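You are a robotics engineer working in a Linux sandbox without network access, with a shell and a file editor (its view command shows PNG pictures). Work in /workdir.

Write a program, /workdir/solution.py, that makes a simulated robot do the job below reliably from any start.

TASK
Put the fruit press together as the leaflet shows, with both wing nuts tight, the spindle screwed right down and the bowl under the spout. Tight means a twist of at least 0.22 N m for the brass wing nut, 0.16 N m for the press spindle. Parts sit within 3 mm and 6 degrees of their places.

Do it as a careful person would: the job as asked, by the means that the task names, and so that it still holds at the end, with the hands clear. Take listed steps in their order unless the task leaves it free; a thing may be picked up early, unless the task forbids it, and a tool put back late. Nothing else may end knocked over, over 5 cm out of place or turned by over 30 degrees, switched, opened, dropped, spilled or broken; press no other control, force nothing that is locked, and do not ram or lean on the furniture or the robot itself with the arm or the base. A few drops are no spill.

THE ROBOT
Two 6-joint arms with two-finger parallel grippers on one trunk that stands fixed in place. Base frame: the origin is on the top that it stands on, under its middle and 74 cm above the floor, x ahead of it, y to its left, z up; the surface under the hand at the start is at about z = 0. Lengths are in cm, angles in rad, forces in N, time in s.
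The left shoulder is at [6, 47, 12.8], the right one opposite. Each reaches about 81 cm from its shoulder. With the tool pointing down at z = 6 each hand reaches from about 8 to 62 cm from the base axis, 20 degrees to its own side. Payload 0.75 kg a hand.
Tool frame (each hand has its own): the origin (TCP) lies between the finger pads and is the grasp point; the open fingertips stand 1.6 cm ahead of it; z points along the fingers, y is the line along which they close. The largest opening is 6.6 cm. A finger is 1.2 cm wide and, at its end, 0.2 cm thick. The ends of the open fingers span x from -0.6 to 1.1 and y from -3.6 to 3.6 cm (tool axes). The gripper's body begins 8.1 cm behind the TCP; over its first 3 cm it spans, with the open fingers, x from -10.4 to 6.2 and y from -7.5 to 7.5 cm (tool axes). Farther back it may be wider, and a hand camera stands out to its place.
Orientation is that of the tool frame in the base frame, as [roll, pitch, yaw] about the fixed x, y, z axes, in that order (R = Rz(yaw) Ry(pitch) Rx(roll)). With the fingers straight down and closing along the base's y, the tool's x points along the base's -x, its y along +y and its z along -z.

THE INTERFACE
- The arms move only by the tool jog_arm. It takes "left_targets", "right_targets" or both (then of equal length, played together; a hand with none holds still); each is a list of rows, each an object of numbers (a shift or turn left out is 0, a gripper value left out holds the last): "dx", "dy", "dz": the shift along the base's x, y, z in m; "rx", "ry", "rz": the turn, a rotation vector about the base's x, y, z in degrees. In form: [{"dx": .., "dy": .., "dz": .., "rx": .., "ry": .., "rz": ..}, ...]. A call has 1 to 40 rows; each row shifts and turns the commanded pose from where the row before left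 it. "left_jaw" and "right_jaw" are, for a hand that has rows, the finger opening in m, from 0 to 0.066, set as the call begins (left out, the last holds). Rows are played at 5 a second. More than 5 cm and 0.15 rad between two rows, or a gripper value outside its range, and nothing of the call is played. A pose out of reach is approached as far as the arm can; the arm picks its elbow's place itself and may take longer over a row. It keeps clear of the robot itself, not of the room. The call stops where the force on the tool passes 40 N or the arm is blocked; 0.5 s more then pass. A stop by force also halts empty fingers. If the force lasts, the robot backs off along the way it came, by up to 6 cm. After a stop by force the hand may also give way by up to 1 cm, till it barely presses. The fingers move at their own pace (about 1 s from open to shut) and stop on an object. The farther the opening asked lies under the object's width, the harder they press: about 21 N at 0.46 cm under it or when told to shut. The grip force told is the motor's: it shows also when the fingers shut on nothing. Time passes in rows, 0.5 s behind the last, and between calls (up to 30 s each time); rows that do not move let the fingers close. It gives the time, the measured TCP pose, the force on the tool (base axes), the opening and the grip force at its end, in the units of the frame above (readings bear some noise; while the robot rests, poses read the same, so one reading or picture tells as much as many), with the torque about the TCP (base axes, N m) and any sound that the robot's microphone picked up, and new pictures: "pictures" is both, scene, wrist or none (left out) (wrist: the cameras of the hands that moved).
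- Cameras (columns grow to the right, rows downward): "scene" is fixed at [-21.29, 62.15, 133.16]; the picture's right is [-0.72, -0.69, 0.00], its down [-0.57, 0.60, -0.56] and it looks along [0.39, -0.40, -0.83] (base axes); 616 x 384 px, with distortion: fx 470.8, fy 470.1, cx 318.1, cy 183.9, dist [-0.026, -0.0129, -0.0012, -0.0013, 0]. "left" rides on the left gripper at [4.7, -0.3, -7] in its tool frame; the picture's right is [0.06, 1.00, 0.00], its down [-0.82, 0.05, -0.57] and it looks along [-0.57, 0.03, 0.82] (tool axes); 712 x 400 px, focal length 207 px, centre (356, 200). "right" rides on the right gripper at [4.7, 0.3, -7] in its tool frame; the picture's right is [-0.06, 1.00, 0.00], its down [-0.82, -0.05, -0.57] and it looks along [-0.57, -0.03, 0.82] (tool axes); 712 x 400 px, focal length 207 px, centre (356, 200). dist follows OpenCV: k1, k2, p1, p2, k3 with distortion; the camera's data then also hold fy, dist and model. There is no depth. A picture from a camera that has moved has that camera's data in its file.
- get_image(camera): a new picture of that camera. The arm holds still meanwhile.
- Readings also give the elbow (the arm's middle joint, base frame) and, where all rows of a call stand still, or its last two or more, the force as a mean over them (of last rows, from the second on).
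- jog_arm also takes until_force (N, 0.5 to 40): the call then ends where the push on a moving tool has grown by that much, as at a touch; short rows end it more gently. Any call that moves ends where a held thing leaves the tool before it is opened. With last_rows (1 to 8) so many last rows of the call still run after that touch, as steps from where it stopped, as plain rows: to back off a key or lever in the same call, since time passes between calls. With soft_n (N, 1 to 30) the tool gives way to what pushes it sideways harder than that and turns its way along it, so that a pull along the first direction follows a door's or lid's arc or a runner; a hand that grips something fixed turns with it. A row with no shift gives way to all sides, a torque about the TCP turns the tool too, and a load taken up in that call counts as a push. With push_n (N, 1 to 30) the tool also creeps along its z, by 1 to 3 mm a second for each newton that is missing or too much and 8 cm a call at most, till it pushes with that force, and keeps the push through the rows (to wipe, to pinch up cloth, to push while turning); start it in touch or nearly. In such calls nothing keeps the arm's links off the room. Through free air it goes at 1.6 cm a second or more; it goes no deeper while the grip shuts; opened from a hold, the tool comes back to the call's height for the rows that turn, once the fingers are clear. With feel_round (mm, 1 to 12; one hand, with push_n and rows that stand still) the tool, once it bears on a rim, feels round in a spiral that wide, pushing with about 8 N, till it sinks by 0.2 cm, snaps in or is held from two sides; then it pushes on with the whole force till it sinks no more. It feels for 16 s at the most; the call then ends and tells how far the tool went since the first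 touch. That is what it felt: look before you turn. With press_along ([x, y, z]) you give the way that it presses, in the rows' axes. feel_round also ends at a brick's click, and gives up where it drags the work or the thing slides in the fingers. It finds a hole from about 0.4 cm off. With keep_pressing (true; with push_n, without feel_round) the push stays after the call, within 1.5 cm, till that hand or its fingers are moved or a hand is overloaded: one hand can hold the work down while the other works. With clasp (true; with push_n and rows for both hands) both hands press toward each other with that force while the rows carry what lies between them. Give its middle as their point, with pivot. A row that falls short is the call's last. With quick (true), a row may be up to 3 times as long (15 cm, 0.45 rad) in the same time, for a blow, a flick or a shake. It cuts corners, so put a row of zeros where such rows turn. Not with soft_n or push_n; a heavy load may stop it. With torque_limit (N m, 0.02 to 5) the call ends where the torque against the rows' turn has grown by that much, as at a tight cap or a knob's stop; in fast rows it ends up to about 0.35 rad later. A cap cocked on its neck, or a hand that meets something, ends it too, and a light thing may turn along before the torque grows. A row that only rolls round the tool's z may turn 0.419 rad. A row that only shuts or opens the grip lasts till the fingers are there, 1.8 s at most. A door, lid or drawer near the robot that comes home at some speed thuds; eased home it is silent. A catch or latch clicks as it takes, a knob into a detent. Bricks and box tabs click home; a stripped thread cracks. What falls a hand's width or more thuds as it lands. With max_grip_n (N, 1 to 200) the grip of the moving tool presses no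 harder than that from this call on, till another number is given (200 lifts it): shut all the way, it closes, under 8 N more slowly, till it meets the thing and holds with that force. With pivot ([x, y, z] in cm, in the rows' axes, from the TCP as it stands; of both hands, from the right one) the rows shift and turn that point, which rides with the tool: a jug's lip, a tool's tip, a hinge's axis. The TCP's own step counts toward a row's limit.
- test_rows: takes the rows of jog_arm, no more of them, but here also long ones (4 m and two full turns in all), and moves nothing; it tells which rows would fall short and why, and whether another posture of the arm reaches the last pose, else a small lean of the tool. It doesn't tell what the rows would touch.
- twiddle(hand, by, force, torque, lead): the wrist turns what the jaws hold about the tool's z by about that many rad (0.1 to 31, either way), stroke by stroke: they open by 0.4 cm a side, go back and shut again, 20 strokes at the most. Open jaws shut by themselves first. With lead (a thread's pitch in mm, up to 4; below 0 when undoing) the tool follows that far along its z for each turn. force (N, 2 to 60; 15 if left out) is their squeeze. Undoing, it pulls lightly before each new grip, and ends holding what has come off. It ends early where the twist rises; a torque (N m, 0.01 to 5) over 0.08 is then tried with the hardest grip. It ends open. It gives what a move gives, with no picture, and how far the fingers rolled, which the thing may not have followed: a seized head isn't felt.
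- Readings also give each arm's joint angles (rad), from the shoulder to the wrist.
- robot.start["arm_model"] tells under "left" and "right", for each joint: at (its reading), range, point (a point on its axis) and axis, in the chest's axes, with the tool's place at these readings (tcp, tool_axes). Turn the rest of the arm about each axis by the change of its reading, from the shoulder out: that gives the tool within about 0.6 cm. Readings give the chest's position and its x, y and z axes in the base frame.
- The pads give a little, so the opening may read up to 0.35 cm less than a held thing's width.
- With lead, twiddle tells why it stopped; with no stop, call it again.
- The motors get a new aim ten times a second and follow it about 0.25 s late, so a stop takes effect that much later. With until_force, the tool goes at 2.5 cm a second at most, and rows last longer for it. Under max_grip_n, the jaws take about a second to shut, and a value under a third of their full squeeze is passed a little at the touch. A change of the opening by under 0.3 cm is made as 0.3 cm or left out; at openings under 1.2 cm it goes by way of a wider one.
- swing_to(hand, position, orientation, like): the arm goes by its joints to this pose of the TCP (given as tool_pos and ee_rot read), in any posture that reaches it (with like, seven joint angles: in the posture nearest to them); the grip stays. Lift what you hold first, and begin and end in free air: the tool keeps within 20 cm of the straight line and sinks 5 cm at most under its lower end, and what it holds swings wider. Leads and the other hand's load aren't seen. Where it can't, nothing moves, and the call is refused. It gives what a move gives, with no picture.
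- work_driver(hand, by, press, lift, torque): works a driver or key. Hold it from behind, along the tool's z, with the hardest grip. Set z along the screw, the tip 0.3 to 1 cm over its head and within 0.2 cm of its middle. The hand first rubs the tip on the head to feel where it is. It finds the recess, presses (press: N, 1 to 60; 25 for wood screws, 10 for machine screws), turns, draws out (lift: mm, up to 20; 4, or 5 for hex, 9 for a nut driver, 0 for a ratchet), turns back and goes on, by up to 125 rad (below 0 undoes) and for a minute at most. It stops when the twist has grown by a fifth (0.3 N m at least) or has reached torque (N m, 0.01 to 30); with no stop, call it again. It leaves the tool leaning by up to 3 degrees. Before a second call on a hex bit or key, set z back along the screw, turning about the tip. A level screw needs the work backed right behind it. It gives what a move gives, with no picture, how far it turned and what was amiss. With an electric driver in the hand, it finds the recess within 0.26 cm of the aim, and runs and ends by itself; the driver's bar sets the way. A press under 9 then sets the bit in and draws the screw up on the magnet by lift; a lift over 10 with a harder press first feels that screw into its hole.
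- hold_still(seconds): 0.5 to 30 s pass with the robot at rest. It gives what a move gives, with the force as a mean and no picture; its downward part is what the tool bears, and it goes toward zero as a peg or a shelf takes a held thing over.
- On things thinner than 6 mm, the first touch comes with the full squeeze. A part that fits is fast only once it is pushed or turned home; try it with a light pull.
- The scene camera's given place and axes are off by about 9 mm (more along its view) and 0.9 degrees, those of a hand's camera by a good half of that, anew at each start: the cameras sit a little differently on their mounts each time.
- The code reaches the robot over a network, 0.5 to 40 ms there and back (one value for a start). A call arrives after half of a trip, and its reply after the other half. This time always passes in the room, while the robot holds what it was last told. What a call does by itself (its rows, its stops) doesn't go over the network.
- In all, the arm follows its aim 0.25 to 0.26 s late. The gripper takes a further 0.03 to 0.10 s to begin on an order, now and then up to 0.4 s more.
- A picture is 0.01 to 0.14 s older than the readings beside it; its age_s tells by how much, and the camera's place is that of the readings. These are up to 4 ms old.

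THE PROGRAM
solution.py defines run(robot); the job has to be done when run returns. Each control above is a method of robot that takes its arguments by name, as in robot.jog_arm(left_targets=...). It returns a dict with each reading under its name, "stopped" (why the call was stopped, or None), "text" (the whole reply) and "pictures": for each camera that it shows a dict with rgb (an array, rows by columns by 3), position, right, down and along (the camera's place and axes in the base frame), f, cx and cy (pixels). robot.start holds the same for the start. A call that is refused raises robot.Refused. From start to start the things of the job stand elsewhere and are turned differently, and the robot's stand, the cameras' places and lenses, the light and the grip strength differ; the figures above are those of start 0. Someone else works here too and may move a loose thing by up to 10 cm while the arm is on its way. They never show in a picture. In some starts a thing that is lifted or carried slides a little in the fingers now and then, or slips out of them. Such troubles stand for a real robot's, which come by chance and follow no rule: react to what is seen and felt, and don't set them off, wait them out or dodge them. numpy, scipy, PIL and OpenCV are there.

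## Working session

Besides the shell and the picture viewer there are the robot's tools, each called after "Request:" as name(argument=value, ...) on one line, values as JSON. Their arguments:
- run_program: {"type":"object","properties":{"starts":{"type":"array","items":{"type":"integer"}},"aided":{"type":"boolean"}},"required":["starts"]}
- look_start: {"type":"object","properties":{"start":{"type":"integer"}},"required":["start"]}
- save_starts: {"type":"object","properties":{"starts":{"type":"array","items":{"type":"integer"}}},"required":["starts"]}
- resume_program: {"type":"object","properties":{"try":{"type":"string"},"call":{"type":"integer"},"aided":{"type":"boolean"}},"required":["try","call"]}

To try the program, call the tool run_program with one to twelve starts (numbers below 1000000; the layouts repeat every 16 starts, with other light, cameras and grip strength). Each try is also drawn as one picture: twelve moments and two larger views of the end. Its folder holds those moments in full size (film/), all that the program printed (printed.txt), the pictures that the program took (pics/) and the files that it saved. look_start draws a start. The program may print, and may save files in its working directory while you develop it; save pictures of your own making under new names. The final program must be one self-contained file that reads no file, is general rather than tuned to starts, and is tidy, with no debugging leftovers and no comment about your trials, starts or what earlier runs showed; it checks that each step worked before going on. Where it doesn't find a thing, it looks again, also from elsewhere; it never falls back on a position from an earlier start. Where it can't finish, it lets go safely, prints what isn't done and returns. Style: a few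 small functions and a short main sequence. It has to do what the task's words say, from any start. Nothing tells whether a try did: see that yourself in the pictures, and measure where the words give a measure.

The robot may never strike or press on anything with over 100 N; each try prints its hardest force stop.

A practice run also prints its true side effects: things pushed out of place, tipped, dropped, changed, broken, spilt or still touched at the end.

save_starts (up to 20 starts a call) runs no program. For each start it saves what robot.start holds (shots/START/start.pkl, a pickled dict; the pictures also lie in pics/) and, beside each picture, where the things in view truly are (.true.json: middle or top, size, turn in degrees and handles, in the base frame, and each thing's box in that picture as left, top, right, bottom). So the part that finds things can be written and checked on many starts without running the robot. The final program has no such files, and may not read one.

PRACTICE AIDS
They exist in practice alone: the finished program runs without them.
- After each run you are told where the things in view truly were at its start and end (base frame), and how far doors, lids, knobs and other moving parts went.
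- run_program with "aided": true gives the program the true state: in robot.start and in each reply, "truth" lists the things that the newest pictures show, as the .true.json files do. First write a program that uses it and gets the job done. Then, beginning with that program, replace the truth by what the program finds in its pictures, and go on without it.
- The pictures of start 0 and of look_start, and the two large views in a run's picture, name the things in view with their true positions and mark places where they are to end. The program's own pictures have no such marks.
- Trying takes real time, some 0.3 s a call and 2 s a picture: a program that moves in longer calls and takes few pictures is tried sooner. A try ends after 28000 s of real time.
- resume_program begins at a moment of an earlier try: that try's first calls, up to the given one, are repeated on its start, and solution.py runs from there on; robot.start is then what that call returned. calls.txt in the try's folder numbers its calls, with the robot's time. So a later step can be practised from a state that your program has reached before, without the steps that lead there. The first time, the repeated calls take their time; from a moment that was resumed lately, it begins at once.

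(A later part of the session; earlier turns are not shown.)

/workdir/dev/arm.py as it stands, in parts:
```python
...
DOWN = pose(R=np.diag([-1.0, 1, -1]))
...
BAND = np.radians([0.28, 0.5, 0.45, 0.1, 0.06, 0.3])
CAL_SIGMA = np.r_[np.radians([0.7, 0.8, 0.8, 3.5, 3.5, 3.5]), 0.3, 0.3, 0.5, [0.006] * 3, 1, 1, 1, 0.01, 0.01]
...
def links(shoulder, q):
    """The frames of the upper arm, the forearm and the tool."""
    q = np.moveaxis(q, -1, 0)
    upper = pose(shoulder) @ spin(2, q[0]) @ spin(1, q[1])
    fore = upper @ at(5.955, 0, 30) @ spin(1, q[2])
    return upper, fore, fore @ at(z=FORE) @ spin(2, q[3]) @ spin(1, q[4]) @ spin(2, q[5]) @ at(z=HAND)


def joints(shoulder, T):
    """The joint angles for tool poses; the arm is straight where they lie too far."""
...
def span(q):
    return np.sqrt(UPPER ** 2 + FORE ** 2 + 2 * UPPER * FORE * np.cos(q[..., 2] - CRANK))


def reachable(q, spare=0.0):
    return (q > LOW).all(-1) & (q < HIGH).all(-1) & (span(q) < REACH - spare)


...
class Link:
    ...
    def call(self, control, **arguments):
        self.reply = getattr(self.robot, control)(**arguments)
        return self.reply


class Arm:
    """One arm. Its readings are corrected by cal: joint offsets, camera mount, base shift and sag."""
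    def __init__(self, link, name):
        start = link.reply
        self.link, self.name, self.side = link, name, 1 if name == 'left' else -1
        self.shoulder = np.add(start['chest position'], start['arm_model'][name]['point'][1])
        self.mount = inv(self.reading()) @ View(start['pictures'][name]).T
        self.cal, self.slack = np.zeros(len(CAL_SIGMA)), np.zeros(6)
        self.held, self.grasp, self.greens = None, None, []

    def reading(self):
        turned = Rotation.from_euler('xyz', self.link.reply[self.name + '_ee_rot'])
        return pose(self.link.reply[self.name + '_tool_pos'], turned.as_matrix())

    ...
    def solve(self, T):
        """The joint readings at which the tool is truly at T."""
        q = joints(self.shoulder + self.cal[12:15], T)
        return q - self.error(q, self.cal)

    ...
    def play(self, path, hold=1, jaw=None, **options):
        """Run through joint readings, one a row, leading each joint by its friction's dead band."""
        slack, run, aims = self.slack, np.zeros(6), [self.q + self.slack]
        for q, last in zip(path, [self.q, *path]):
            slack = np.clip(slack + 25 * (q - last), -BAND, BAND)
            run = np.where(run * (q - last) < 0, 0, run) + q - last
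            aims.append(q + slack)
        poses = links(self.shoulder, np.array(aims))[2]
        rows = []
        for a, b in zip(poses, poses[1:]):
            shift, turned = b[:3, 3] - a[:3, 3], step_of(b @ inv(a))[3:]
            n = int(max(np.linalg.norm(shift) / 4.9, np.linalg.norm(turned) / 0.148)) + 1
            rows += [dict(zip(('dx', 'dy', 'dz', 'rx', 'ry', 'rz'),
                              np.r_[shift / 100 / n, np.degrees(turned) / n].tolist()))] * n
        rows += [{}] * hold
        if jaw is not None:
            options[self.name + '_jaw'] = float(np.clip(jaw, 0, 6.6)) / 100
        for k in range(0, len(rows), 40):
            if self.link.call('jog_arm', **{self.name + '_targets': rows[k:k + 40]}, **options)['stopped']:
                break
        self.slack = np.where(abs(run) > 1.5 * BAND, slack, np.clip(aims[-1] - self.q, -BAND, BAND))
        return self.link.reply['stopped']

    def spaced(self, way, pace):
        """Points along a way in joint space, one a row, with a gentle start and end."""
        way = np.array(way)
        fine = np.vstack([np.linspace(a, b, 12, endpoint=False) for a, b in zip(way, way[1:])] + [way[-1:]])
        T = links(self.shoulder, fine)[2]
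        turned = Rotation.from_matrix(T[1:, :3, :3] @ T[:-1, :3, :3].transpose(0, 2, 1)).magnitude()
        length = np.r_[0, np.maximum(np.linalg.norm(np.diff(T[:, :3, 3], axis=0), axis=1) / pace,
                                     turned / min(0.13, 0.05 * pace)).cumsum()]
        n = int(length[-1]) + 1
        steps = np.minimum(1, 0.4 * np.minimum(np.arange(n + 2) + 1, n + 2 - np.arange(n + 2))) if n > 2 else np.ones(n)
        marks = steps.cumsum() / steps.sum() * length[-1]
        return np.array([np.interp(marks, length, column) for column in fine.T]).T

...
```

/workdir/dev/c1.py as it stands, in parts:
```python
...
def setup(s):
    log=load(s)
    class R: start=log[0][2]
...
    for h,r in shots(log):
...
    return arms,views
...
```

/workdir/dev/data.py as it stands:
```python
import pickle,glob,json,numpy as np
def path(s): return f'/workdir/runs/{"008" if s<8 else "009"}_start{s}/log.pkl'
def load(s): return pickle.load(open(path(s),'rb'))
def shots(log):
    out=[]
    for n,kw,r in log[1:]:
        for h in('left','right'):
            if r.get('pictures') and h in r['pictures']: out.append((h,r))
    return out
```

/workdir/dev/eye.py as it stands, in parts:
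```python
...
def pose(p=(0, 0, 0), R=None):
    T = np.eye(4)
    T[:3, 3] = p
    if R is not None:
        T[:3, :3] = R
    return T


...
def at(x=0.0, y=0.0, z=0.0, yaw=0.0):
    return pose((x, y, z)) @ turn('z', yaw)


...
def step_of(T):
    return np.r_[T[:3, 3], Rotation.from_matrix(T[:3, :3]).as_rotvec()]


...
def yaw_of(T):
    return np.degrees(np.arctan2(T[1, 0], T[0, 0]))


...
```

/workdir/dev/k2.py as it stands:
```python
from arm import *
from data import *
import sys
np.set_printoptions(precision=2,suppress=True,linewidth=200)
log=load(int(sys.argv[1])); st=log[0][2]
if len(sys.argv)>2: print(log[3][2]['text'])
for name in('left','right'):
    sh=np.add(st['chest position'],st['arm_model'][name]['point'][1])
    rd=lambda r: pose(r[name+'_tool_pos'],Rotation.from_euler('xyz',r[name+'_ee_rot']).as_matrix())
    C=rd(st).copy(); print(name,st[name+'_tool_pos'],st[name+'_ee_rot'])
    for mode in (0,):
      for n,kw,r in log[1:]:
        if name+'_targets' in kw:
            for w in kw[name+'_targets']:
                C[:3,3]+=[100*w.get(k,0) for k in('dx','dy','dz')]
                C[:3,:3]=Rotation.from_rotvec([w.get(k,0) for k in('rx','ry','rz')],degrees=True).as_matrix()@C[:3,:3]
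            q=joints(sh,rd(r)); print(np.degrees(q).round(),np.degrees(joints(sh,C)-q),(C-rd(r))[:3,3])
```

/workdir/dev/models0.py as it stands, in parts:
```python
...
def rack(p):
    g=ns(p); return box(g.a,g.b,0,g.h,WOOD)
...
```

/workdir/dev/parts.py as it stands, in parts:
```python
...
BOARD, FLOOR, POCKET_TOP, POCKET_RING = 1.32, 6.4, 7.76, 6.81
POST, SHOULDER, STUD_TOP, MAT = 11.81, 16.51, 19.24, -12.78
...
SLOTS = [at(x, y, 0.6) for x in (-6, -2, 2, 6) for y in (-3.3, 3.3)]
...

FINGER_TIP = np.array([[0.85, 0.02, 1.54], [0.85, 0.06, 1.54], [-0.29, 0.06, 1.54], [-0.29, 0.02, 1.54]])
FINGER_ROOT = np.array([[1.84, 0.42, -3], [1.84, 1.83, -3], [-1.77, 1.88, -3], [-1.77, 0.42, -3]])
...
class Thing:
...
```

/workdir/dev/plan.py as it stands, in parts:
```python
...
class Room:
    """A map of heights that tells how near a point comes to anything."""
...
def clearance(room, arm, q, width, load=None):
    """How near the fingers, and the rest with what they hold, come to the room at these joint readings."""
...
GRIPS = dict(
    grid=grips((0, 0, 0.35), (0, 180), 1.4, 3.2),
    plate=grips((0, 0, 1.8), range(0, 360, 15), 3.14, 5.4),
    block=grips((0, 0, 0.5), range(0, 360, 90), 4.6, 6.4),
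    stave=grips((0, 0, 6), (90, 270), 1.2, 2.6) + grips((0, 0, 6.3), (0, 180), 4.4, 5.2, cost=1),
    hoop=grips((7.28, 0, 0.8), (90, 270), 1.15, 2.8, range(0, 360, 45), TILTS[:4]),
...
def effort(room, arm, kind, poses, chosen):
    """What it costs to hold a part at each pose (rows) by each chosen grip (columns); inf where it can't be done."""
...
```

```bash
cd /workdir/dev; sed -i 's/C=rd(st).copy();/C=rd(st).copy(); C[:3,:3]=DOWN[:3,:3];/' k2.py; python k2.py 0 | cut -c1-200;  python k2.py 5 | cut -c1-200 | head -14; python - <<'EOF'
from data import *
for s in range(16):
    st=load(s)[0][2]; print(s,st['left_tool_pos'],st['left_ee_rot'],st['right_tool_pos'],st['right_ee_rot'])
EOF
```

```text
left [27.64, 8.44, 29.89] [3.124, -0.011, 3.135]
[  8. -32. 104.  -1. 108.   7.] [-0.06 -0.87  1.68 -0.11 -1.59 -0.15] [-0.03 -0.06 -0.57]
[ 27. -27. 102.  -0. 105.  18.] [-0.36 -0.29  1.05  0.19 -1.76 -0.73] [ 0.3   0.08 -0.43]
[ 9. -1. 83. -1. 91.  8.] [-0.58 -0.33  0.84  0.04 -1.91 -0.92] [ 0.4  -0.31 -0.17]
[-28.  -5.  84.   1.  90.  -3.] [-0.58 -1.46  1.88  0.39 -2.03 -1.02] [-0.27 -0.12 -0.02]
[-68. -28. 101.   0. 105. -17.] [-0.47 -0.72  1.79  0.29 -1.69 -0.93] [-0.06 -0.03 -0.64]
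[-84.   6.  75.  15.  96. -71.] [-0.05 -0.24  0.53  0.14 -1.81 -0.96] [ 0.07 -0.43 -0.06]
[-58.   3.  76.   0.  88.  -4.] [ 0.42 -1.24  0.87 -0.23 -1.79  0.36] [0.21 0.08 0.53]
[-32.   4.  76. -17.  89.  52.] [ 0.11 -0.19  0.64 -0.27 -1.75  0.42] [ 0.34 -0.21 -0.09]
[-32.   4.  76. -16.  88.  52.] [-0.42 -1.29  0.98  0.02 -1.82 -0.2 ] [-0.16 -0.24  0.5 ]
[-33.   4.  76. -16.  88.  51.] [-0.61 -1.6   1.31  0.23 -1.81 -0.55] [-0.36 -0.19  0.51]
[-33.   4.  76. -16.  88.  51.] [-0.6  -1.5   1.57  0.16 -1.95 -0.72] [-0.36 -0.21  0.3 ]
[-33.   4.  76. -15.  88.  51.] [-0.15 -0.54  1.52 -0.18 -1.88 -0.22] [ 0.01 -0.19 -0.34]
[  5. -32. 104.   1. 108.   6.] [-0.27 -0.9   1.99  0.24 -1.58 -1.45] [-0.1  -0.01 -0.71]
right [26.15, -12.31, 32.21] [-3.124, -0.01, -3.135]
[ -8. -31. 104.   1. 108.  -8.] [ 0.09 -1.04  1.93  0.08 -1.75  0.4 ] [-0.07  0.07 -0.64]
[-27. -28. 103.   0. 105. -17.] [ 0.35 -0.41  0.94 -0.19 -1.67  0.67] [ 0.26 -0.06 -0.33]
[-9. -1. 83.  1. 91. -8.] [ 0.65 -0.31  0.52  0.02 -1.47  0.9 ] [ 0.35  0.39 -0.02]
[29. -6. 84. -1. 90.  3.] [ 0.43 -1.15  1.34 -0.18 -1.57  0.7 ] [-0.2   0.12  0.06]
[ 67. -27. 101.  -0. 105.  17.] [ 0.58 -0.64  1.47 -0.21 -1.37  0.88] [-0.14  0.03 -0.52]
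[ 83.   6.  74. -15.  96.  71.] [ 0.2  -0.25  0.52 -0.37 -1.64  1.11] [ 0.04  0.39 -0.03]
[58.  2. 76. -0. 88.  3.] [-0.2  -1.21  0.87  0.11 -1.55 -0.12] [ 0.07 -0.08  0.5 ]
[ 32.   4.  77.  17.  89. -51.] [-0.1  -0.24  0.36  0.1  -1.31 -0.29] [0.28 0.12 0.06]
[ 32.   4.  75.  16.  88. -51.] [ 0.41 -1.22  0.7  -0.09 -1.66  0.27] [-0.13  0.23  0.6 ]
[ 33.   4.  76.  16.  88. -51.] [ 0.41 -1.33  1.3   0.07 -1.49  0.36] [-0.36  0.15  0.32]
[ 33.   4.  76.  16.  88. -51.] [ 0.33 -1.22  1.1   0.2  -1.27  0.48] [-0.34  0.14  0.35]
[ 33.   4.  76.  16.  88. -51.] [-0.07 -0.41  0.66 -0.01 -1.72  0.5 ] [0.3  0.12 0.04]
[ -5. -32. 104.  -1. 107.  -6.] [ 0.37 -0.72  1.6  -0.11 -1.32  1.3 ] [-0.06  0.08 -0.58]
left [28.78, 20.62, 30.01] [3.128, -0.014, 3.14]
[  8. -32. 105.  -1. 107.   7.] [ 0.02 -0.74  1.34  0.03 -1.1  -0.16] [-0.1   0.   -0.44]
[ 27. -28. 103.  -0. 105.  17.] [ 0.12 -0.21  0.43  0.16 -1.18 -0.1 ] [ 0.19  0.2  -0.15]
[ 9. -1. 83. -1. 91.  8.] [-0.41 -0.34  0.27  0.11 -1.47 -0.31] [ 0.37 -0.18  0.13]
[-28.  -6.  85.   1.  90.  -3.] [-0.34 -0.77  0.3  -0.   -1.03 -0.4 ] [-0.05 -0.21  0.39]
[-67. -27. 102.   0. 105. -17.] [-0.6  -0.89  1.    0.05 -0.74 -0.32] [-0.27  0.13 -0.19]
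[-83.   7.  74.  15.  96. -71.] [-0.3  -0.56  0.6   0.34 -1.63 -0.69] [-0.05 -0.3   0.14]
[-58.   3.  75.  -0.  88.  -3.] [ 0.27 -1.48  1.17  0.01 -1.39  0.25] [0.05 0.3  0.49]
[-32.   4.  76. -17.  89.  52.] [ 0.36 -0.3   1.1  -0.35 -1.3   0.69] [ 0.19  0.05 -0.3 ]
[-32.   4.  76. -16.  88.  51.] [-0.34 -1.27  1.2   0.03 -1.39  0.13] [-0.29 -0.09  0.32]
[-33.   4.  76. -15.  88.  51.] [-0.15 -1.56  1.25 -0.23 -1.47 -0.02] [-0.31 -0.01  0.53]
[-33.   4.  76. -16.  88.  51.] [ 0.39 -1.67  1.22 -0.26 -1.48 -0.06] [-0.08  0.29  0.63]
[-33.   3.  76. -16.  88.  51.] [ 0.51 -1.55  0.55 -0.3  -1.43  0.26] [0.11 0.26 0.94]
[  5. -32. 104.   1. 107.   6.] [ 0.11 -0.66  1.15  0.23 -0.95 -0.53] [-0.1   0.1  -0.37]
0 [27.64, 8.44, 29.89] [3.124, -0.011, 3.135] [26.15, -12.31, 32.21] [-3.124, -0.01, -3.135]
1 [25.63, 13.52, 29.99] [3.124, -0.01, 3.138] [28.02, -6.79, 29.88] [-3.124, -0.011, -3.135]
2 [27.78, 22.07, 30.0] [3.128, -0.012, 3.14] [30.06, -47.04, 32.39] [-3.14, -0.018, 3.136]
3 [37.89, 42.04, 30.03] [3.138, -0.02, -3.142] [30.0, -46.95, 32.38] [-3.14, -0.017, -3.135]
4 [29.6, 19.51, 29.98] [3.126, -0.014, 3.138] [27.73, -7.74, 29.91] [-3.124, -0.01, -3.135]
5 [28.78, 20.62, 30.01] [3.128, -0.014, 3.14] [28.04, -6.5, 29.83] [-3.122, -0.011, -3.134]
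6 [35.28, 41.52, 30.08] [3.14, -0.019, -3.14] [30.04, -47.0, 32.39] [-3.14, -0.018, 3.138]
7 [29.39, 33.74, 34.97] [3.133, -0.014, 3.142] [30.02, -46.98, 32.4] [-3.141, -0.018, -3.137]
8 [28.57, 5.15, 29.84] [3.131, -0.005, 3.136] [28.82, -20.48, 30.02] [-3.126, -0.014, -3.14]
9 [30.47, 18.12, 29.98] [3.128, -0.012, 3.14] [28.03, -6.8, 29.86] [-3.122, -0.01, -3.135]
10 [26.87, 10.73, 29.91] [3.122, -0.011, 3.136] [26.74, -10.72, 29.9] [-3.124, -0.012, -3.133]
11 [27.71, 22.1, 30.01] [3.128, -0.014, 3.14] [28.03, -6.46, 29.86] [-3.124, -0.012, -3.133]
12 [31.05, 17.04, 29.95] [3.124, -0.014, 3.138] [27.75, -7.58, 29.87] [-3.122, -0.013, -3.133]
13 [27.83, 21.94, 30.06] [3.129, -0.014, 3.14] [30.0, -46.97, 32.39] [-3.14, -0.017, 3.141]
14 [20.68, 69.32, 29.44] [-3.126, -0.01, -3.14] [28.36, -5.14, 30.1] [-3.133, -0.005, -3.135]
15 [29.93, 18.96, 30.04] [3.126, -0.012, 3.136] [27.55, -8.45, 29.89] [-3.124, -0.011, -3.135]
```

```bash
cd /workdir/dev
python - <<'EOF'
import re
s=open('arm.py').read()
s=s.replace("""        self.cal, self.slack = np.zeros(len(CAL_SIGMA)), np.zeros(6)
""","""        self.cal, self.slack = np.zeros(len(CAL_SIGMA)), np.zeros(6)
        self.aim = pose(self.reading()[:3, 3]) @ DOWN
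""")
old=s[s.index("        slack, run, aims = self.slack"):s.index("    def spaced")]
new='''        slack, run, aims = self.slack, np.zeros(6), [self.q + self.slack]
        droop = np.clip(joints(self.shoulder, self.aim) - aims[0], -0.08, 0.08)
        for q, last in zip(path, [self.q, *path]):
            slack = np.clip(slack + 25 * (q - last), -BAND, BAND)
            run = np.where(run * (q - last) < 0, 0, run) + q - last
            aims.append(q + slack)
        poses = links(self.shoulder, np.array(aims) + droop)[2]
        rows = []
        for a, b in zip(poses, poses[1:]):
            shift, turned = b[:3, 3] - a[:3, 3], step_of(b @ inv(a))[3:]
            n = int(max(np.linalg.norm(shift) / 4.9, np.linalg.norm(turned) / 0.148)) + 1
            rows += [dict(zip(('dx', 'dy', 'dz', 'rx', 'ry', 'rz'),
                              np.r_[shift / 100 / n, np.degrees(turned) / n].tolist()))] * n
        rows += [{}] * hold
        if jaw is not None:
            options[self.name + '_jaw'] = float(np.clip(jaw, 0, 6.6)) / 100
        for k in range(0, len(rows), 40):
            if self.link.call('jog_arm', **{self.name + '_targets': rows[k:k + 40]}, **options)['stopped']:
                self.slack, self.aim = slack, links(self.shoulder, self.q + slack + droop)[2]
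                return self.link.reply['stopped']
        self.slack = np.where(abs(run) > 1.5 * BAND, slack, np.clip(aims[-1] - self.q, -BAND, BAND))
        self.aim = poses[-1]

'''
s=s.replace(old,new)
open('arm.py','w').write(s)
EOF
cat > f0.py <<'EOF'
"""offline feasibility of direct moves"""
from plan import *
import pickle,sys,time
from c1 import setup
np.set_printoptions(precision=1,suppress=True,linewidth=220)
def world(s):
    arms,_=setup(s); cals,ths,ext=pickle.load(open(f'w{s}.pkl','rb'))
    for a,c in zip(arms,cals): a.cal=c
    things=[Thing(k,T) for k,T in ths]; rack=[t for t in things if t.kind=='staves'][0]; things.remove(rack)
    things+=[Thing('rack',rack.T),Thing('mast',np.eye(4))]+[Thing('stave',rack.T@S) for S in SLOTS]
    return arms,things,ext
EOF
cat c1.py
```

```text
from sight import *; from data import *
import sys,time,pickle
np.set_printoptions(precision=2,suppress=True,linewidth=220)
def setup(s):
    log=load(s)
    class R: start=log[0][2]
    link=Link(R); arms=[Arm(link,h) for h in('left','right')]; views=[]
    for h,r in shots(log):
        a=arms[h=='right']; link.reply=r; views.append(a.view())
    return arms,views
if __name__=='__main__':
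  for s in map(int,sys.argv[1:]):
    t=time.time(); arms,views=setup(s)
    m=[fit_mount(a,[v for v in views if v.arm is a][:4]) for a in arms]
    P=find_press(arms,views); t1=time.time()
    if P is None: print(s,'none'); continue
    th=[[SHAPES['press'],P]]; tally=calibrate(arms,views,th,(12,8,6,4,3,3))
    print(s,np.array(m),P[:2,3],round(yaw_of(P),1),th[0][1][:2,3],round(yaw_of(th[0][1]),1),'%.0f %.0f'%(t1-t,time.time()-t1),(tally[:,1]/(tally[:,0]+1e-9))[tally[:,0]>100])
    pickle.dump(([a.cal for a in arms],th[0][1]),open(f'cal{s}.pkl','wb'))
```

```bash
cd /workdir/dev; python - <<'EOF'
s=open('plan.py').read()
s+='''

def free_spots(room, radius):
    """Places on the table in front of the robot where a thing can be set down with room round it."""
    free = cv2.distanceTransform((room.layers[..., 0] <= 0).astype(np.uint8), cv2.DIST_L2, 5) * room.CELL
    x, y = np.mgrid[:600, :1000] * room.CELL + room.CORNER[:, None, None]
    spots = []
    for middle in (0, -14, 14, -30, 30):
        merit = np.minimum(free - radius, 7) - 0.12 * np.hypot(x - 22, 2 * (y - middle))
        k = np.unravel_index(np.where((free > radius + 2) & (x > 11), merit, -99).argmax(), x.shape)
        if all(np.hypot(x[k] - a, y[k] - b) > 4 for a, b in spots):
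            spots.append((x[k], y[k]))
    return spots


def hops(room, arms, thing, goals, stops):
    """The cheapest way to one of the goals, by way of stops: its cost and its first arm, grip and pose's index."""
    poses, chosen = [thing.T, *goals, *stops], GRIPS[thing.kind]
    cost = np.hstack([effort(room, arm, thing.kind, poses, chosen) for arm in arms])
    extra = np.tile([grip.cost for grip in chosen], len(arms)) + 4
    total, before = dijkstra([(row + cost + extra).min(1) for row in cost], indices=0, return_predecessors=True)
    k = 1 + total[1:1 + len(goals)].argmin()
    best = total[k]
    while before[k] > 0:
        k = before[k]
    option = (cost[0] + cost[k] + extra).argmin()
    return best, arms[option // len(chosen)], chosen[option % len(chosen)], k - 1
'''
open('plan.py','w').write(s)
s=open('parts.py').read()
s=s.replace('''FINGER_TIP = ''','''
def seats(period, x=0.0, y=0.0, z=0.0, yaw=0.0):
    return [at(x, y, z, yaw + turned) for turned in range(0, 360, period)]


PLACES = dict(  # in the order of the leaflet: for each part its like poses in the press's frame
    grid=[seats(180, z=FLOOR, yaw=90)], plate=[seats(15, z=8)], block=[seats(90, z=11.8)],
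    stave=[[at(yaw=22.5 + 45 * k) @ T for T in seats(180, POCKET_RING, z=FLOOR)] for k in range(8)],
    hoop=[seats(45, z=13.2, yaw=22.5)], beam=[seats(180, z=SHOULDER, yaw=90)],
    nut=[seats(15, y=side * POST, z=18.65) for side in (-1, 1)], spindle=[seats(15, z=18)],
    bowl=[seats(15, MAT, z=BOARD)])

FINGER_TIP = ''',1).replace("np.eye(4))\n\n\n\ndef seats","np.eye(4))\n\n\ndef seats")
open('parts.py','w').write(s)
EOF
cat > f1.py <<'EOF'
from f0 import *
for s in map(int,sys.argv[1:]):
    arms,things,ext=world(s); P=things[0].T; out=[]; t0=time.time()
    for kind,places in PLACES.items():
        places=list(places); row=[]
        for th in sorted([t for t in things if t.kind==kind],key=lambda t:t.T[1,3]):
            room=Room([t.body for t in things if t is not th],ext)
            goals=[P@G for pl in places for G in pl]; tag=''
            c,arm,grip,k=hops(room,arms,th,goals,[])
            tag='%s%.1f'%(arm.name[0],c-4)
            if c>8:
                r=np.linalg.norm(th.shape.corners[:,:2],axis=1).max()
                stops=[at(x,y,0,a) for x,y in free_spots(room,r) for a in range(0,180,20)]
                c,arm,grip,k=hops(room,arms,th,goals,stops); tag+='>%s%.1f'%(arm.name[0],c-4)
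                if k>=len(goals):
                    th.T=stops[k-len(goals)]; c,arm,grip,k=hops(room,arms,th,goals,stops); tag+='(%.0f,%.0f)'%tuple(th.T[:2,3])+arm.name[0]
            if k<len(goals): th.T=goals[k]; places.pop(k//len(places[0]))
            else: tag+='??'
            if kind=='spindle': th.T=P@at(z=14.2)
            row.append(tag+('' if abs(grip.T[2,2])>.8 else '/%d'%np.degrees(np.arccos(-grip.T[2,2]))))
        out.append(kind+' '+' '.join(row))
    print(s,'%.0fs'%(time.time()-t0),' | '.join(out),flush=True)
EOF
(python f1.py 0 1 2 3 4 5 6 7 > o1 2>&1 & python f1.py 8 9 10 11 12 13 14 15 > o2 2>&1; wait); cat o1 o2
```

```text
0 18s grid linf>l4.6(13,11)r | plate r0.0 | block r0.0 | stave r1.7 l1.9 r2.9/39 linf>l4.2(14,-1)r linf>l4.2(14,-1)r linf>l4.2(14,-1)r linf>l4.2(14,-1)r linf>linf | hoop linf>l4.2(12,17)r | beam r0.8 | nut r0.1 r1.2 | spindle linf>linf | bowl r0.6
1 12s grid l0.0 | plate r0.1 | block r0.9 | stave l0.1 l0.4 l0.2 l0.2 l0.6 l0.9 l3.1/39 linf>l5.4(11,8)r | hoop l0.0 | beam linf>linf | nut linf>linf r3.0/39 | spindle linf>linf | bowl l0.5
2 12s grid l0.0 | plate l0.9 | block r1.2 | stave l0.7 l0.1 l0.1 l0.1 l0.1 l0.2 l0.7 linf>linf | hoop l0.0 | beam linf>linf | nut linf>linf linf>r4.8(12,-2)l | spindle linf>linf | bowl r0.6
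3 11s grid l1.4 | plate r2.3/39 | block l1.9 | stave l1.0 l0.6 l0.1 l0.1 l0.1 l0.1 l1.3 linf>linf | hoop l0.0 | beam linf>linf | nut r1.6 linf>r4.2(15,0)l | spindle r4.9>r4.9/55 | bowl l0.5
4 13s grid l0.8 | plate r0.3 | block r0.6 | stave l0.4 l0.1 l0.2 l0.6 l1.3 linf>l4.7(15,14)r linf>l5.6(15,0)r linf>linf | hoop l0.0 | beam r1.7 | nut linf>linf linf>linf | spindle linf>linf | bowl r0.5
5 12s grid linf>linf | plate r0.2 | block r0.6 | stave l0.1 l0.1 l0.2 l0.7 l1.4 linf>l4.6(16,14)r linf>l5.5(15,0)r linf>linf | hoop l0.3 | beam r1.1 | nut r0.1 r3.8/48 | spindle linf>linf | bowl r0.5
6 10s grid l0.1 | plate r2.4/39 | block l3.7/48 | stave l0.1 l0.1 l0.1 l0.1 l0.1 l0.1 l1.5 linf>linf | hoop l0.0 | beam linf>r5.9(11,-21)l | nut linf>r4.2(14,2)l r0.6 | spindle r3.9/48 | bowl l0.5
7 12s grid l0.3 | plate r2.3/39 | block linf>r4.8(15,-2)l | stave l0.1 l0.1 l0.1 l0.1 l0.1 l0.1 l1.4 linf>linf | hoop l0.0 | beam linf>r5.3(11,-19)l | nut r0.8 linf>r4.2(15,0)l | spindle r3.7/48 | bowl r0.9
8 21s grid linf>l4.1(14,11)r | plate r0.0 | block r0.1 | stave l1.9 linf>l5.1(15,0)r linf>l4.2(15,0)r linf>l4.2(15,0)r linf>l4.2(15,0)r linf>l4.2(15,0)r linf>l5.3(22,14)r linf>linf | hoop linf>l4.0(11,-14)r | beam r0.0 | nut r0.8 r1.2 | spindle linf>linf | bowl r0.5
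9 13s grid l1.4 | plate r0.2 | block r1.4 | stave l0.6 l0.8 l0.2 l0.6 l1.3 l1.3 linf>l4.6(14,0)r linf>linf | hoop l0.2 | beam linf>linf | nut r0.1 linf>r4.2(12,-12)l | spindle linf>linf | bowl r0.5
10 13s grid l1.3 | plate r0.0 | block r0.1 | stave l0.3 l0.8 l0.7 l0.9 l2.9/39 l2.9/39 linf>l4.7(12,-2)r linf>linf | hoop linf>linf | beam r0.9 | nut r0.4 r2.0 | spindle r0.2 | bowl r1.1
11 12s grid l0.0 | plate r0.5 | block r0.6 | stave l0.6 l0.7 l0.1 l0.1 l0.1 l0.2 l0.9 linf>linf | hoop l0.0 | beam linf>linf | nut r0.6 r4.8>r4.8(12,2)l | spindle linf>linf | bowl r0.5
12 12s grid l0.9 | plate r0.2 | block r0.6 | stave l0.2 l0.8 l0.3 l0.8 l1.6 linf>l4.6(16,14)r linf>l5.4(15,0)r linf>linf | hoop l1.2 | beam r1.6 | nut linf>linf r3.7/48 | spindle linf>linf | bowl r0.6
13 10s grid l0.0 | plate l0.2 | block r0.4 | stave l0.1 l0.1 l0.1 l0.1 l0.1 l0.1 l0.2 linf>linf | hoop l0.0 | beam r0.9 | nut r0.4 r4.0>r4.0/48 | spindle r3.3/50 | bowl l0.6
14 11s grid l0.5 | plate l0.5 | block linf>r4.4(15,1)l | stave l0.1 l0.1 l0.1 l0.1 l0.1 l0.1 l1.4 linf>linf | hoop l0.0 | beam linf>linf | nut r2.2 linf>r4.1(15,0)l | spindle linf>linf | bowl l0.5
15 11s grid l0.0 | plate r0.6 | block r0.7 | stave l0.1 l0.1 l0.0 l0.1 l0.1 l0.2 l1.5 linf>linf | hoop l0.0 | beam r1.3 | nut r0.1 r4.9>r4.5(11,9)l | spindle linf>linf | bowl r0.5
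```

```bash
cd /workdir/dev; cat > f2.py <<'EOF'
from f0 import *
def why(room,arm,kind,T,verbose=False):
    res=[]
    for grip in GRIPS[kind]:
        tool=T@grip.T; q=arm.solve(np.stack([tool,at(z=LIFT[kind])@tool,tool@at(z=-4)]))
        ok=reachable(q,.3).all()
        g=clearance(room,arm,q,grip.opening)
        res.append((ok,g.min(),np.degrees(np.arccos(-tool[2,2])),span(q).max(),g,np.degrees(q[0]),np.degrees(q).max(0),np.degrees(q).min(0)))
    r=[x for x in res if x[0]]; c=[x for x in res if x[1]>.1]
    b=max(r,key=lambda x:x[1],default=None); d=min(c,key=lambda x:x[3],default=None)
    return '%s reach %d clear %d both %d | best reachable: %s | best clear: %s'%(arm.name[0],len(r),len(c),sum(x[1]>.1 for x in r),b and (round(b[2]),b[4]),d and (round(d[2]),round(d[3],1),d[5].round()))
if __name__=='__main__':
  for a in sys.argv[1:]:
    s,kind=a.split(','); arms,things,ext=world(int(s)); P=things[0].T
    for th in [t for t in things if t.kind==kind]:
        room=Room([t.body for t in things if t is not th],ext)
        near=sorted(things,key=lambda t:np.linalg.norm(t.middle-th.middle))[1:3]
        print(a,th.middle,round(yaw_of(th.T)),[(t.kind,t.middle[:2]) for t in near],'press',P[:2,3],'leaflet',[put(t.T,[-9,0,0])[:2] for t in things if t.kind=='leaflet'])
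        for arm in arms:
            if np.linalg.norm(th.middle-arm.shoulder)<80: print('   ',why(room,arm,kind,th.T))
EOF
python f2.py 1,beam 2,beam 9,beam 14,beam 4,nut 1,nut 5,grid 10,hoop 0,spindle 1,spindle 4,spindle 9,spindle 2,spindle
```

```text
1,beam [ 47.7 -30.4   1.1] 93 [('plate', array([ 32.8, -22.9])), ('stand', array([ 37.5, -46. ]))] press [36.4  0.6] leaflet [array([ 52. , -35.3])]
    r reach 54 clear 0 both 0 | best reachable: (1, array([0.1, 0.9, 1.1], dtype=float32)) | best clear: None
2,beam [ 46.2 -28.9   1.1] 86 [('stand', array([ 38.7, -45. ])), ('leaflet', array([ 59.8, -30.2]))] press [35.4  5.2] leaflet [array([ 50.8, -30.2])]
    r reach 54 clear 0 both 0 | best reachable: (8, array([0.1, 1.2, 1.2], dtype=float32)) | best clear: None
9,beam [ 51.2 -31.4   1.1] 87 [('nut', array([ 42.8, -36.2])), ('plate', array([ 38.9, -24.5]))] press [40.2  0.3] leaflet [array([ 55.6, -34.7])]
    r reach 52 clear 0 both 0 | best reachable: (0, array([0. , 0.8, 1. ], dtype=float32)) | best clear: None
14,beam [ 49.1 -25.6   1.1] 88 [('spindle', array([ 38.3, -33.2])), ('stand', array([ 41.5, -37.3]))] press [41.1 10.8] leaflet [array([ 56.8, -28.1])]
    r reach 50 clear 40 both 40 | best reachable: (8, array([0.3, 3.1, 3.1], dtype=float32)) | best clear: (40, np.float64(43.1), array([   7.,   28.,  102.,   48.,   56., -108.]))
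4,nut [ 34.6 -41.1   0.8] 91 [('nut', array([ 29.9, -39.5])), ('stand', array([ 41.9, -46.2]))] press [41.   0.3] leaflet [array([ 56.8, -35. ])]
    r reach 18 clear 0 both 0 | best reachable: (40, array([0.1, 1.2, 1.9], dtype=float32)) | best clear: None
4,nut [ 29.9 -39.5   0.9] 104 [('nut', array([ 34.6, -41.1])), ('stand', array([ 41.9, -46.2]))] press [41.   0.3] leaflet [array([ 56.8, -35. ])]
    r reach 18 clear 0 both 0 | best reachable: (8, array([0.1, 1.3, 2.2], dtype=float32)) | best clear: None
1,nut [ 25.3 -40.9   0.9] 131 [('block', array([ 19.1, -35.6])), ('stand', array([ 37.5, -46. ]))] press [36.4  0.6] leaflet [array([ 52. , -35.3])]
    r reach 18 clear 14 both 14 | best reachable: (8, array([0.1, 1.6, 2.7], dtype=float32)) | best clear: (32, np.float64(20.9), array([ 52.,  -9., 154., -45.,  50., 132.]))
1,nut [ 31.8 -56.4   0.9] 124 [('stand', array([ 37.5, -46. ])), ('spindle', array([ 43.8, -57. ]))] press [36.4  0.6] leaflet [array([ 52. , -35.3])]
    r reach 16 clear 0 both 0 | best reachable: (8, array([0.1, 1.6, 1.2], dtype=float32)) | best clear: None
5,grid [38.1 51.3  0.6] 55 [('stave', array([42.7, 35.5])), ('stave', array([36.4, 33.7]))] press [41.1  0.1] leaflet [array([ 55.6, -36.5])]
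    l reach 18 clear 0 both 0 | best reachable: (16, array([0.1, 2.6, 3.1], dtype=float32)) | best clear: None
10,hoop [ 8.3 19.7  0.9] 36 [('stave', array([34.6, 25.3])), ('stave', array([36.7, 21.9]))] press [36.5 -5.8] leaflet [array([ 51.7, -38.7])]
    l reach 60 clear 61 both 57 | best reachable: (8, array([0.9, 3.1, 3.1], dtype=float32)) | best clear: (16, np.float64(21.6), array([-83., -17., 152., -22.,  40.,  78.]))
    r reach 2 clear 9 both 0 | best reachable: (16, array([-1.3, -1.3, -2.2], dtype=float32)) | best clear: (16, np.float64(60.2), array([ 82.,  59.,  33.,  22.,  88., -89.]))
0,spindle [ 45.1 -63.9   0.6] 103 [('stand', array([ 41.4, -56. ])), ('nut', array([ 31.9, -55.4]))] press [40.2 -9.4] leaflet [array([ 55.6, -45.2])]
    r reach 5 clear 0 both 0 | best reachable: (26, array([-6.1, -4.6, -5.5], dtype=float32)) | best clear: None
1,spindle [ 43.8 -57.    0.7] 147 [('nut', array([ 31.8, -56.4])), ('stand', array([ 37.5, -46. ]))] press [36.4  0.6] leaflet [array([ 52. , -35.3])]
    r reach 11 clear 0 both 0 | best reachable: (27, array([-1.4, -0.2, -0.4], dtype=float32)) | best clear: None
4,spindle [ 25.9 -54.5   0.5] 55 [('nut', array([ 29.9, -39.5])), ('nut', array([ 34.6, -41.1]))] press [41.   0.3] leaflet [array([ 56.8, -35. ])]
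    r reach 8 clear 0 both 0 | best reachable: (26, array([-0.3,  1.2,  2.1], dtype=float32)) | best clear: None
9,spindle [ 49.7 -50.3   0.5] -116 [('stand', array([ 41. , -46.3])), ('nut', array([ 42.8, -36.2]))] press [40.2  0.3] leaflet [array([ 55.6, -34.7])]
    r reach 13 clear 0 both 0 | best reachable: (28, array([-0.3,  1.2,  2. ], dtype=float32)) | best clear: None
2,spindle [ 40.3 -50.2   0.9] 92 [('stand', array([ 38.7, -45. ])), ('nut', array([ 30. , -49.1]))] press [35.4  5.2] leaflet [array([ 50.8, -30.2])]
    r reach 3 clear 0 both 0 | best reachable: (25, array([-3.7, -2.2, -3.9], dtype=float32)) | best clear: None
```

```bash
cd /workdir; grep -l spindle -r shots start0 --include=*.true.json | head -30 | while read f; do python - "$f" <<'EOF'
import json,sys
d=json.load(open(sys.argv[1])); L=d if isinstance(d,list) else d.get('things',d)
for t in L:
    if 'spindle' in t['name']: print(sys.argv[1],{k:v for k,v in t.items() if k not in('box','name')})
EOF
done | cut -c1-230; cd dev; cat > f3.py <<'EOF'
from f2 import *
arms,things,ext=world(1); P=things[0].T
st=[t for t in things if t.kind=='stave']
for t in things:
    if t.kind in('grid','plate','block'): t.T=P@PLACES[t.kind][0][0]
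for t,pl in zip(st,PLACES['stave']): t.T=P@pl[0]
for t in st:
    room=Room([x.body for x in things if x is not t],ext)
    for arm in arms: print(why(room,arm,'stave',t.T))
EOF
python f3.py
```

```text
shots/10/pics/000_scene.true.json {'centre': [29.9, -52.4, 3.6], 'size': [8.4, 2.2, 7.2], 'yaw': -55.0, 'tilt': 0, 'foot_top_z': [0.0, 7.2]}
shots/10/pics/000_right.true.json {'centre': [29.9, -52.4, 3.6], 'size': [8.4, 2.2, 7.2], 'yaw': -55.0, 'tilt': 0, 'foot_top_z': [0.0, 7.2]}
shots/10/pics/000_left.true.json {'centre': [29.9, -52.4, 3.6], 'size': [8.4, 2.2, 7.2], 'yaw': -55.0, 'tilt': 0, 'foot_top_z': [0.0, 7.2]}
l reach 10 clear 6 both 2 | best reachable: (16, array([0.9, 1.9, 1.8], dtype=float32)) | best clear: (24, np.float64(54.3), array([-46.,  29.,  68., -13.,  62.,  23.]))
r reach 8 clear 4 both 1 | best reachable: (40, array([0.2, 1.4, 1.1], dtype=float32)) | best clear: (40, np.float64(59.1), array([ 43.,  47.,  42.,  36.,  79., -75.]))
l reach 20 clear 5 both 2 | best reachable: (0, array([0.6, 1.3, 1.9], dtype=float32)) | best clear: (0, np.float64(57.9), array([-50.,  35.,  55.,  -3.,  91., 152.]))
r reach 5 clear 0 both 0 | best reachable: (40, array([-1.1,  0.7,  1.4], dtype=float32)) | best clear: None
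l reach 30 clear 9 both 9 | best reachable: (8, array([1.2, 1.7, 2. ], dtype=float32)) | best clear: (40, np.float64(52.2), array([ -70.,   27.,   77.,   37.,   83., -101.]))
r reach 9 clear 6 both 3 | best reachable: (24, array([0.9, 1.7, 1.7], dtype=float32)) | best clear: (40, np.float64(54.2), array([ 73.,  33.,  68., -38.,  57.,  64.]))
l reach 24 clear 13 both 8 | best reachable: (0, array([1.2, 1.9, 2. ], dtype=float32)) | best clear: (24, np.float64(50.7), array([-52.,  21.,  81., -26.,  68.,  66.]))
r reach 6 clear 9 both 5 | best reachable: (8, array([1.2, 1.9, 2. ], dtype=float32)) | best clear: (40, np.float64(46.0), array([64., 16., 95.,  3., 30., -8.]))
l reach 6 clear 10 both 5 | best reachable: (8, array([1.2, 1.9, 2. ], dtype=float32)) | best clear: (40, np.float64(45.8), array([-62.,  15.,  96., -10.,  31.,  10.]))
r reach 24 clear 13 both 8 | best reachable: (0, array([1.2, 1.9, 2. ], dtype=float32)) | best clear: (24, np.float64(50.8), array([ 55.,  22.,  81.,  20.,  67., -66.]))
l reach 9 clear 6 both 3 | best reachable: (24, array([0.9, 1.7, 1.7], dtype=float32)) | best clear: (40, np.float64(53.9), array([-71.,  32.,  69.,  32.,  57., -63.]))
r reach 30 clear 8 both 8 | best reachable: (8, array([1.2, 1.7, 2. ], dtype=float32)) | best clear: (40, np.float64(52.6), array([ 73.,  28.,  76., -43.,  83., 102.]))
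l reach 5 clear 0 both 0 | best reachable: (48, array([-1.2,  0.7,  0.4], dtype=float32)) | best clear: None
r reach 20 clear 5 both 2 | best reachable: (0, array([0.6, 1.3, 2. ], dtype=float32)) | best clear: (0, np.float64(57.9), array([  52.,   36.,   54.,   -2.,   91., -151.]))
l reach 8 clear 4 both 1 | best reachable: (40, array([0.4, 1.4, 1.1], dtype=float32)) | best clear: (40, np.float64(59.2), array([-40.,  47.,  42., -42.,  80.,  75.]))
r reach 9 clear 6 both 2 | best reachable: (16, array([0.9, 1.3, 1.8], dtype=float32)) | best clear: (24, np.float64(54.4), array([ 49.,  30.,  67.,   7.,  61., -23.]))
```

```bash
cd /workdir/dev; cat > f3.py <<'EOF'
from f2 import *
arms,things,ext=world(13); P=things[0].T
st=sorted([t for t in things if t.kind=='stave'],key=lambda t:t.T[1,3])
for t in things:
    if t.kind in('grid','plate','block'): t.T=P@PLACES[t.kind][0][0]
places=list(PLACES['stave'])
for th in st:
    room=Room([x.body for x in things if x is not th],ext)
    goals=[P@G for pl in places for G in pl]
    c,arm,grip,k=hops(room,arms,th,goals,[]); print(c,k,(inv(P)@goals[k])[:3,3],th.T[:3,3])
    if c>100:
        for arm in arms: print(why(room,arm,'stave',th.T)); print(why(room,arm,'stave',goals[0]))
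    th.T=goals[k]; places.pop(k//2)
EOF
python f3.py
```

```text
4.061955567145348 0 [6.3 2.6 6.4] [42.6 27.2  0.1]
4.061955567145348 2 [-2.6  6.3  6.4] [36.8 30.4  0. ]
4.061955567145348 3 [-6.3  2.6  6.4] [44.5 30.7  0.1]
4.061955567145348 3 [-6.3 -2.6  6.4] [38.7 33.9  0. ]
4.061955567145348 3 [-2.6 -6.3  6.4] [46.5 34.2  0.1]
4.148738400137424 0 [2.6 6.3 6.4] [40.7 37.4  0. ]
4.16 2 [ 6.3 -2.6  6.4] [48.4 37.7  0.1]
inf 0 [ 2.6 -6.3  6.4] [42.6 40.9  0. ]
l reach 34 clear 36 both 34 | best reachable: (9, array([3.1, 3.1, 3.1], dtype=float32)) | best clear: (57, np.float64(22.6), array([   6.,   -4.,  149., -116.,   32.,  142.]))
l reach 9 clear 7 both 0 | best reachable: (40, array([-0.4,  0.1,  0.8], dtype=float32)) | best clear: (0, np.float64(60.6), array([-61.,  46.,  34.,  -1.,  99.,  97.]))
r reach 0 clear 0 both 0 | best reachable: None | best clear: None
r reach 16 clear 6 both 0 | best reachable: (8, array([-0.2,  0.9,  1.5], dtype=float32)) | best clear: (0, np.float64(59.5), array([  58.,   40.,   46.,   -1.,   97., -143.]))
```

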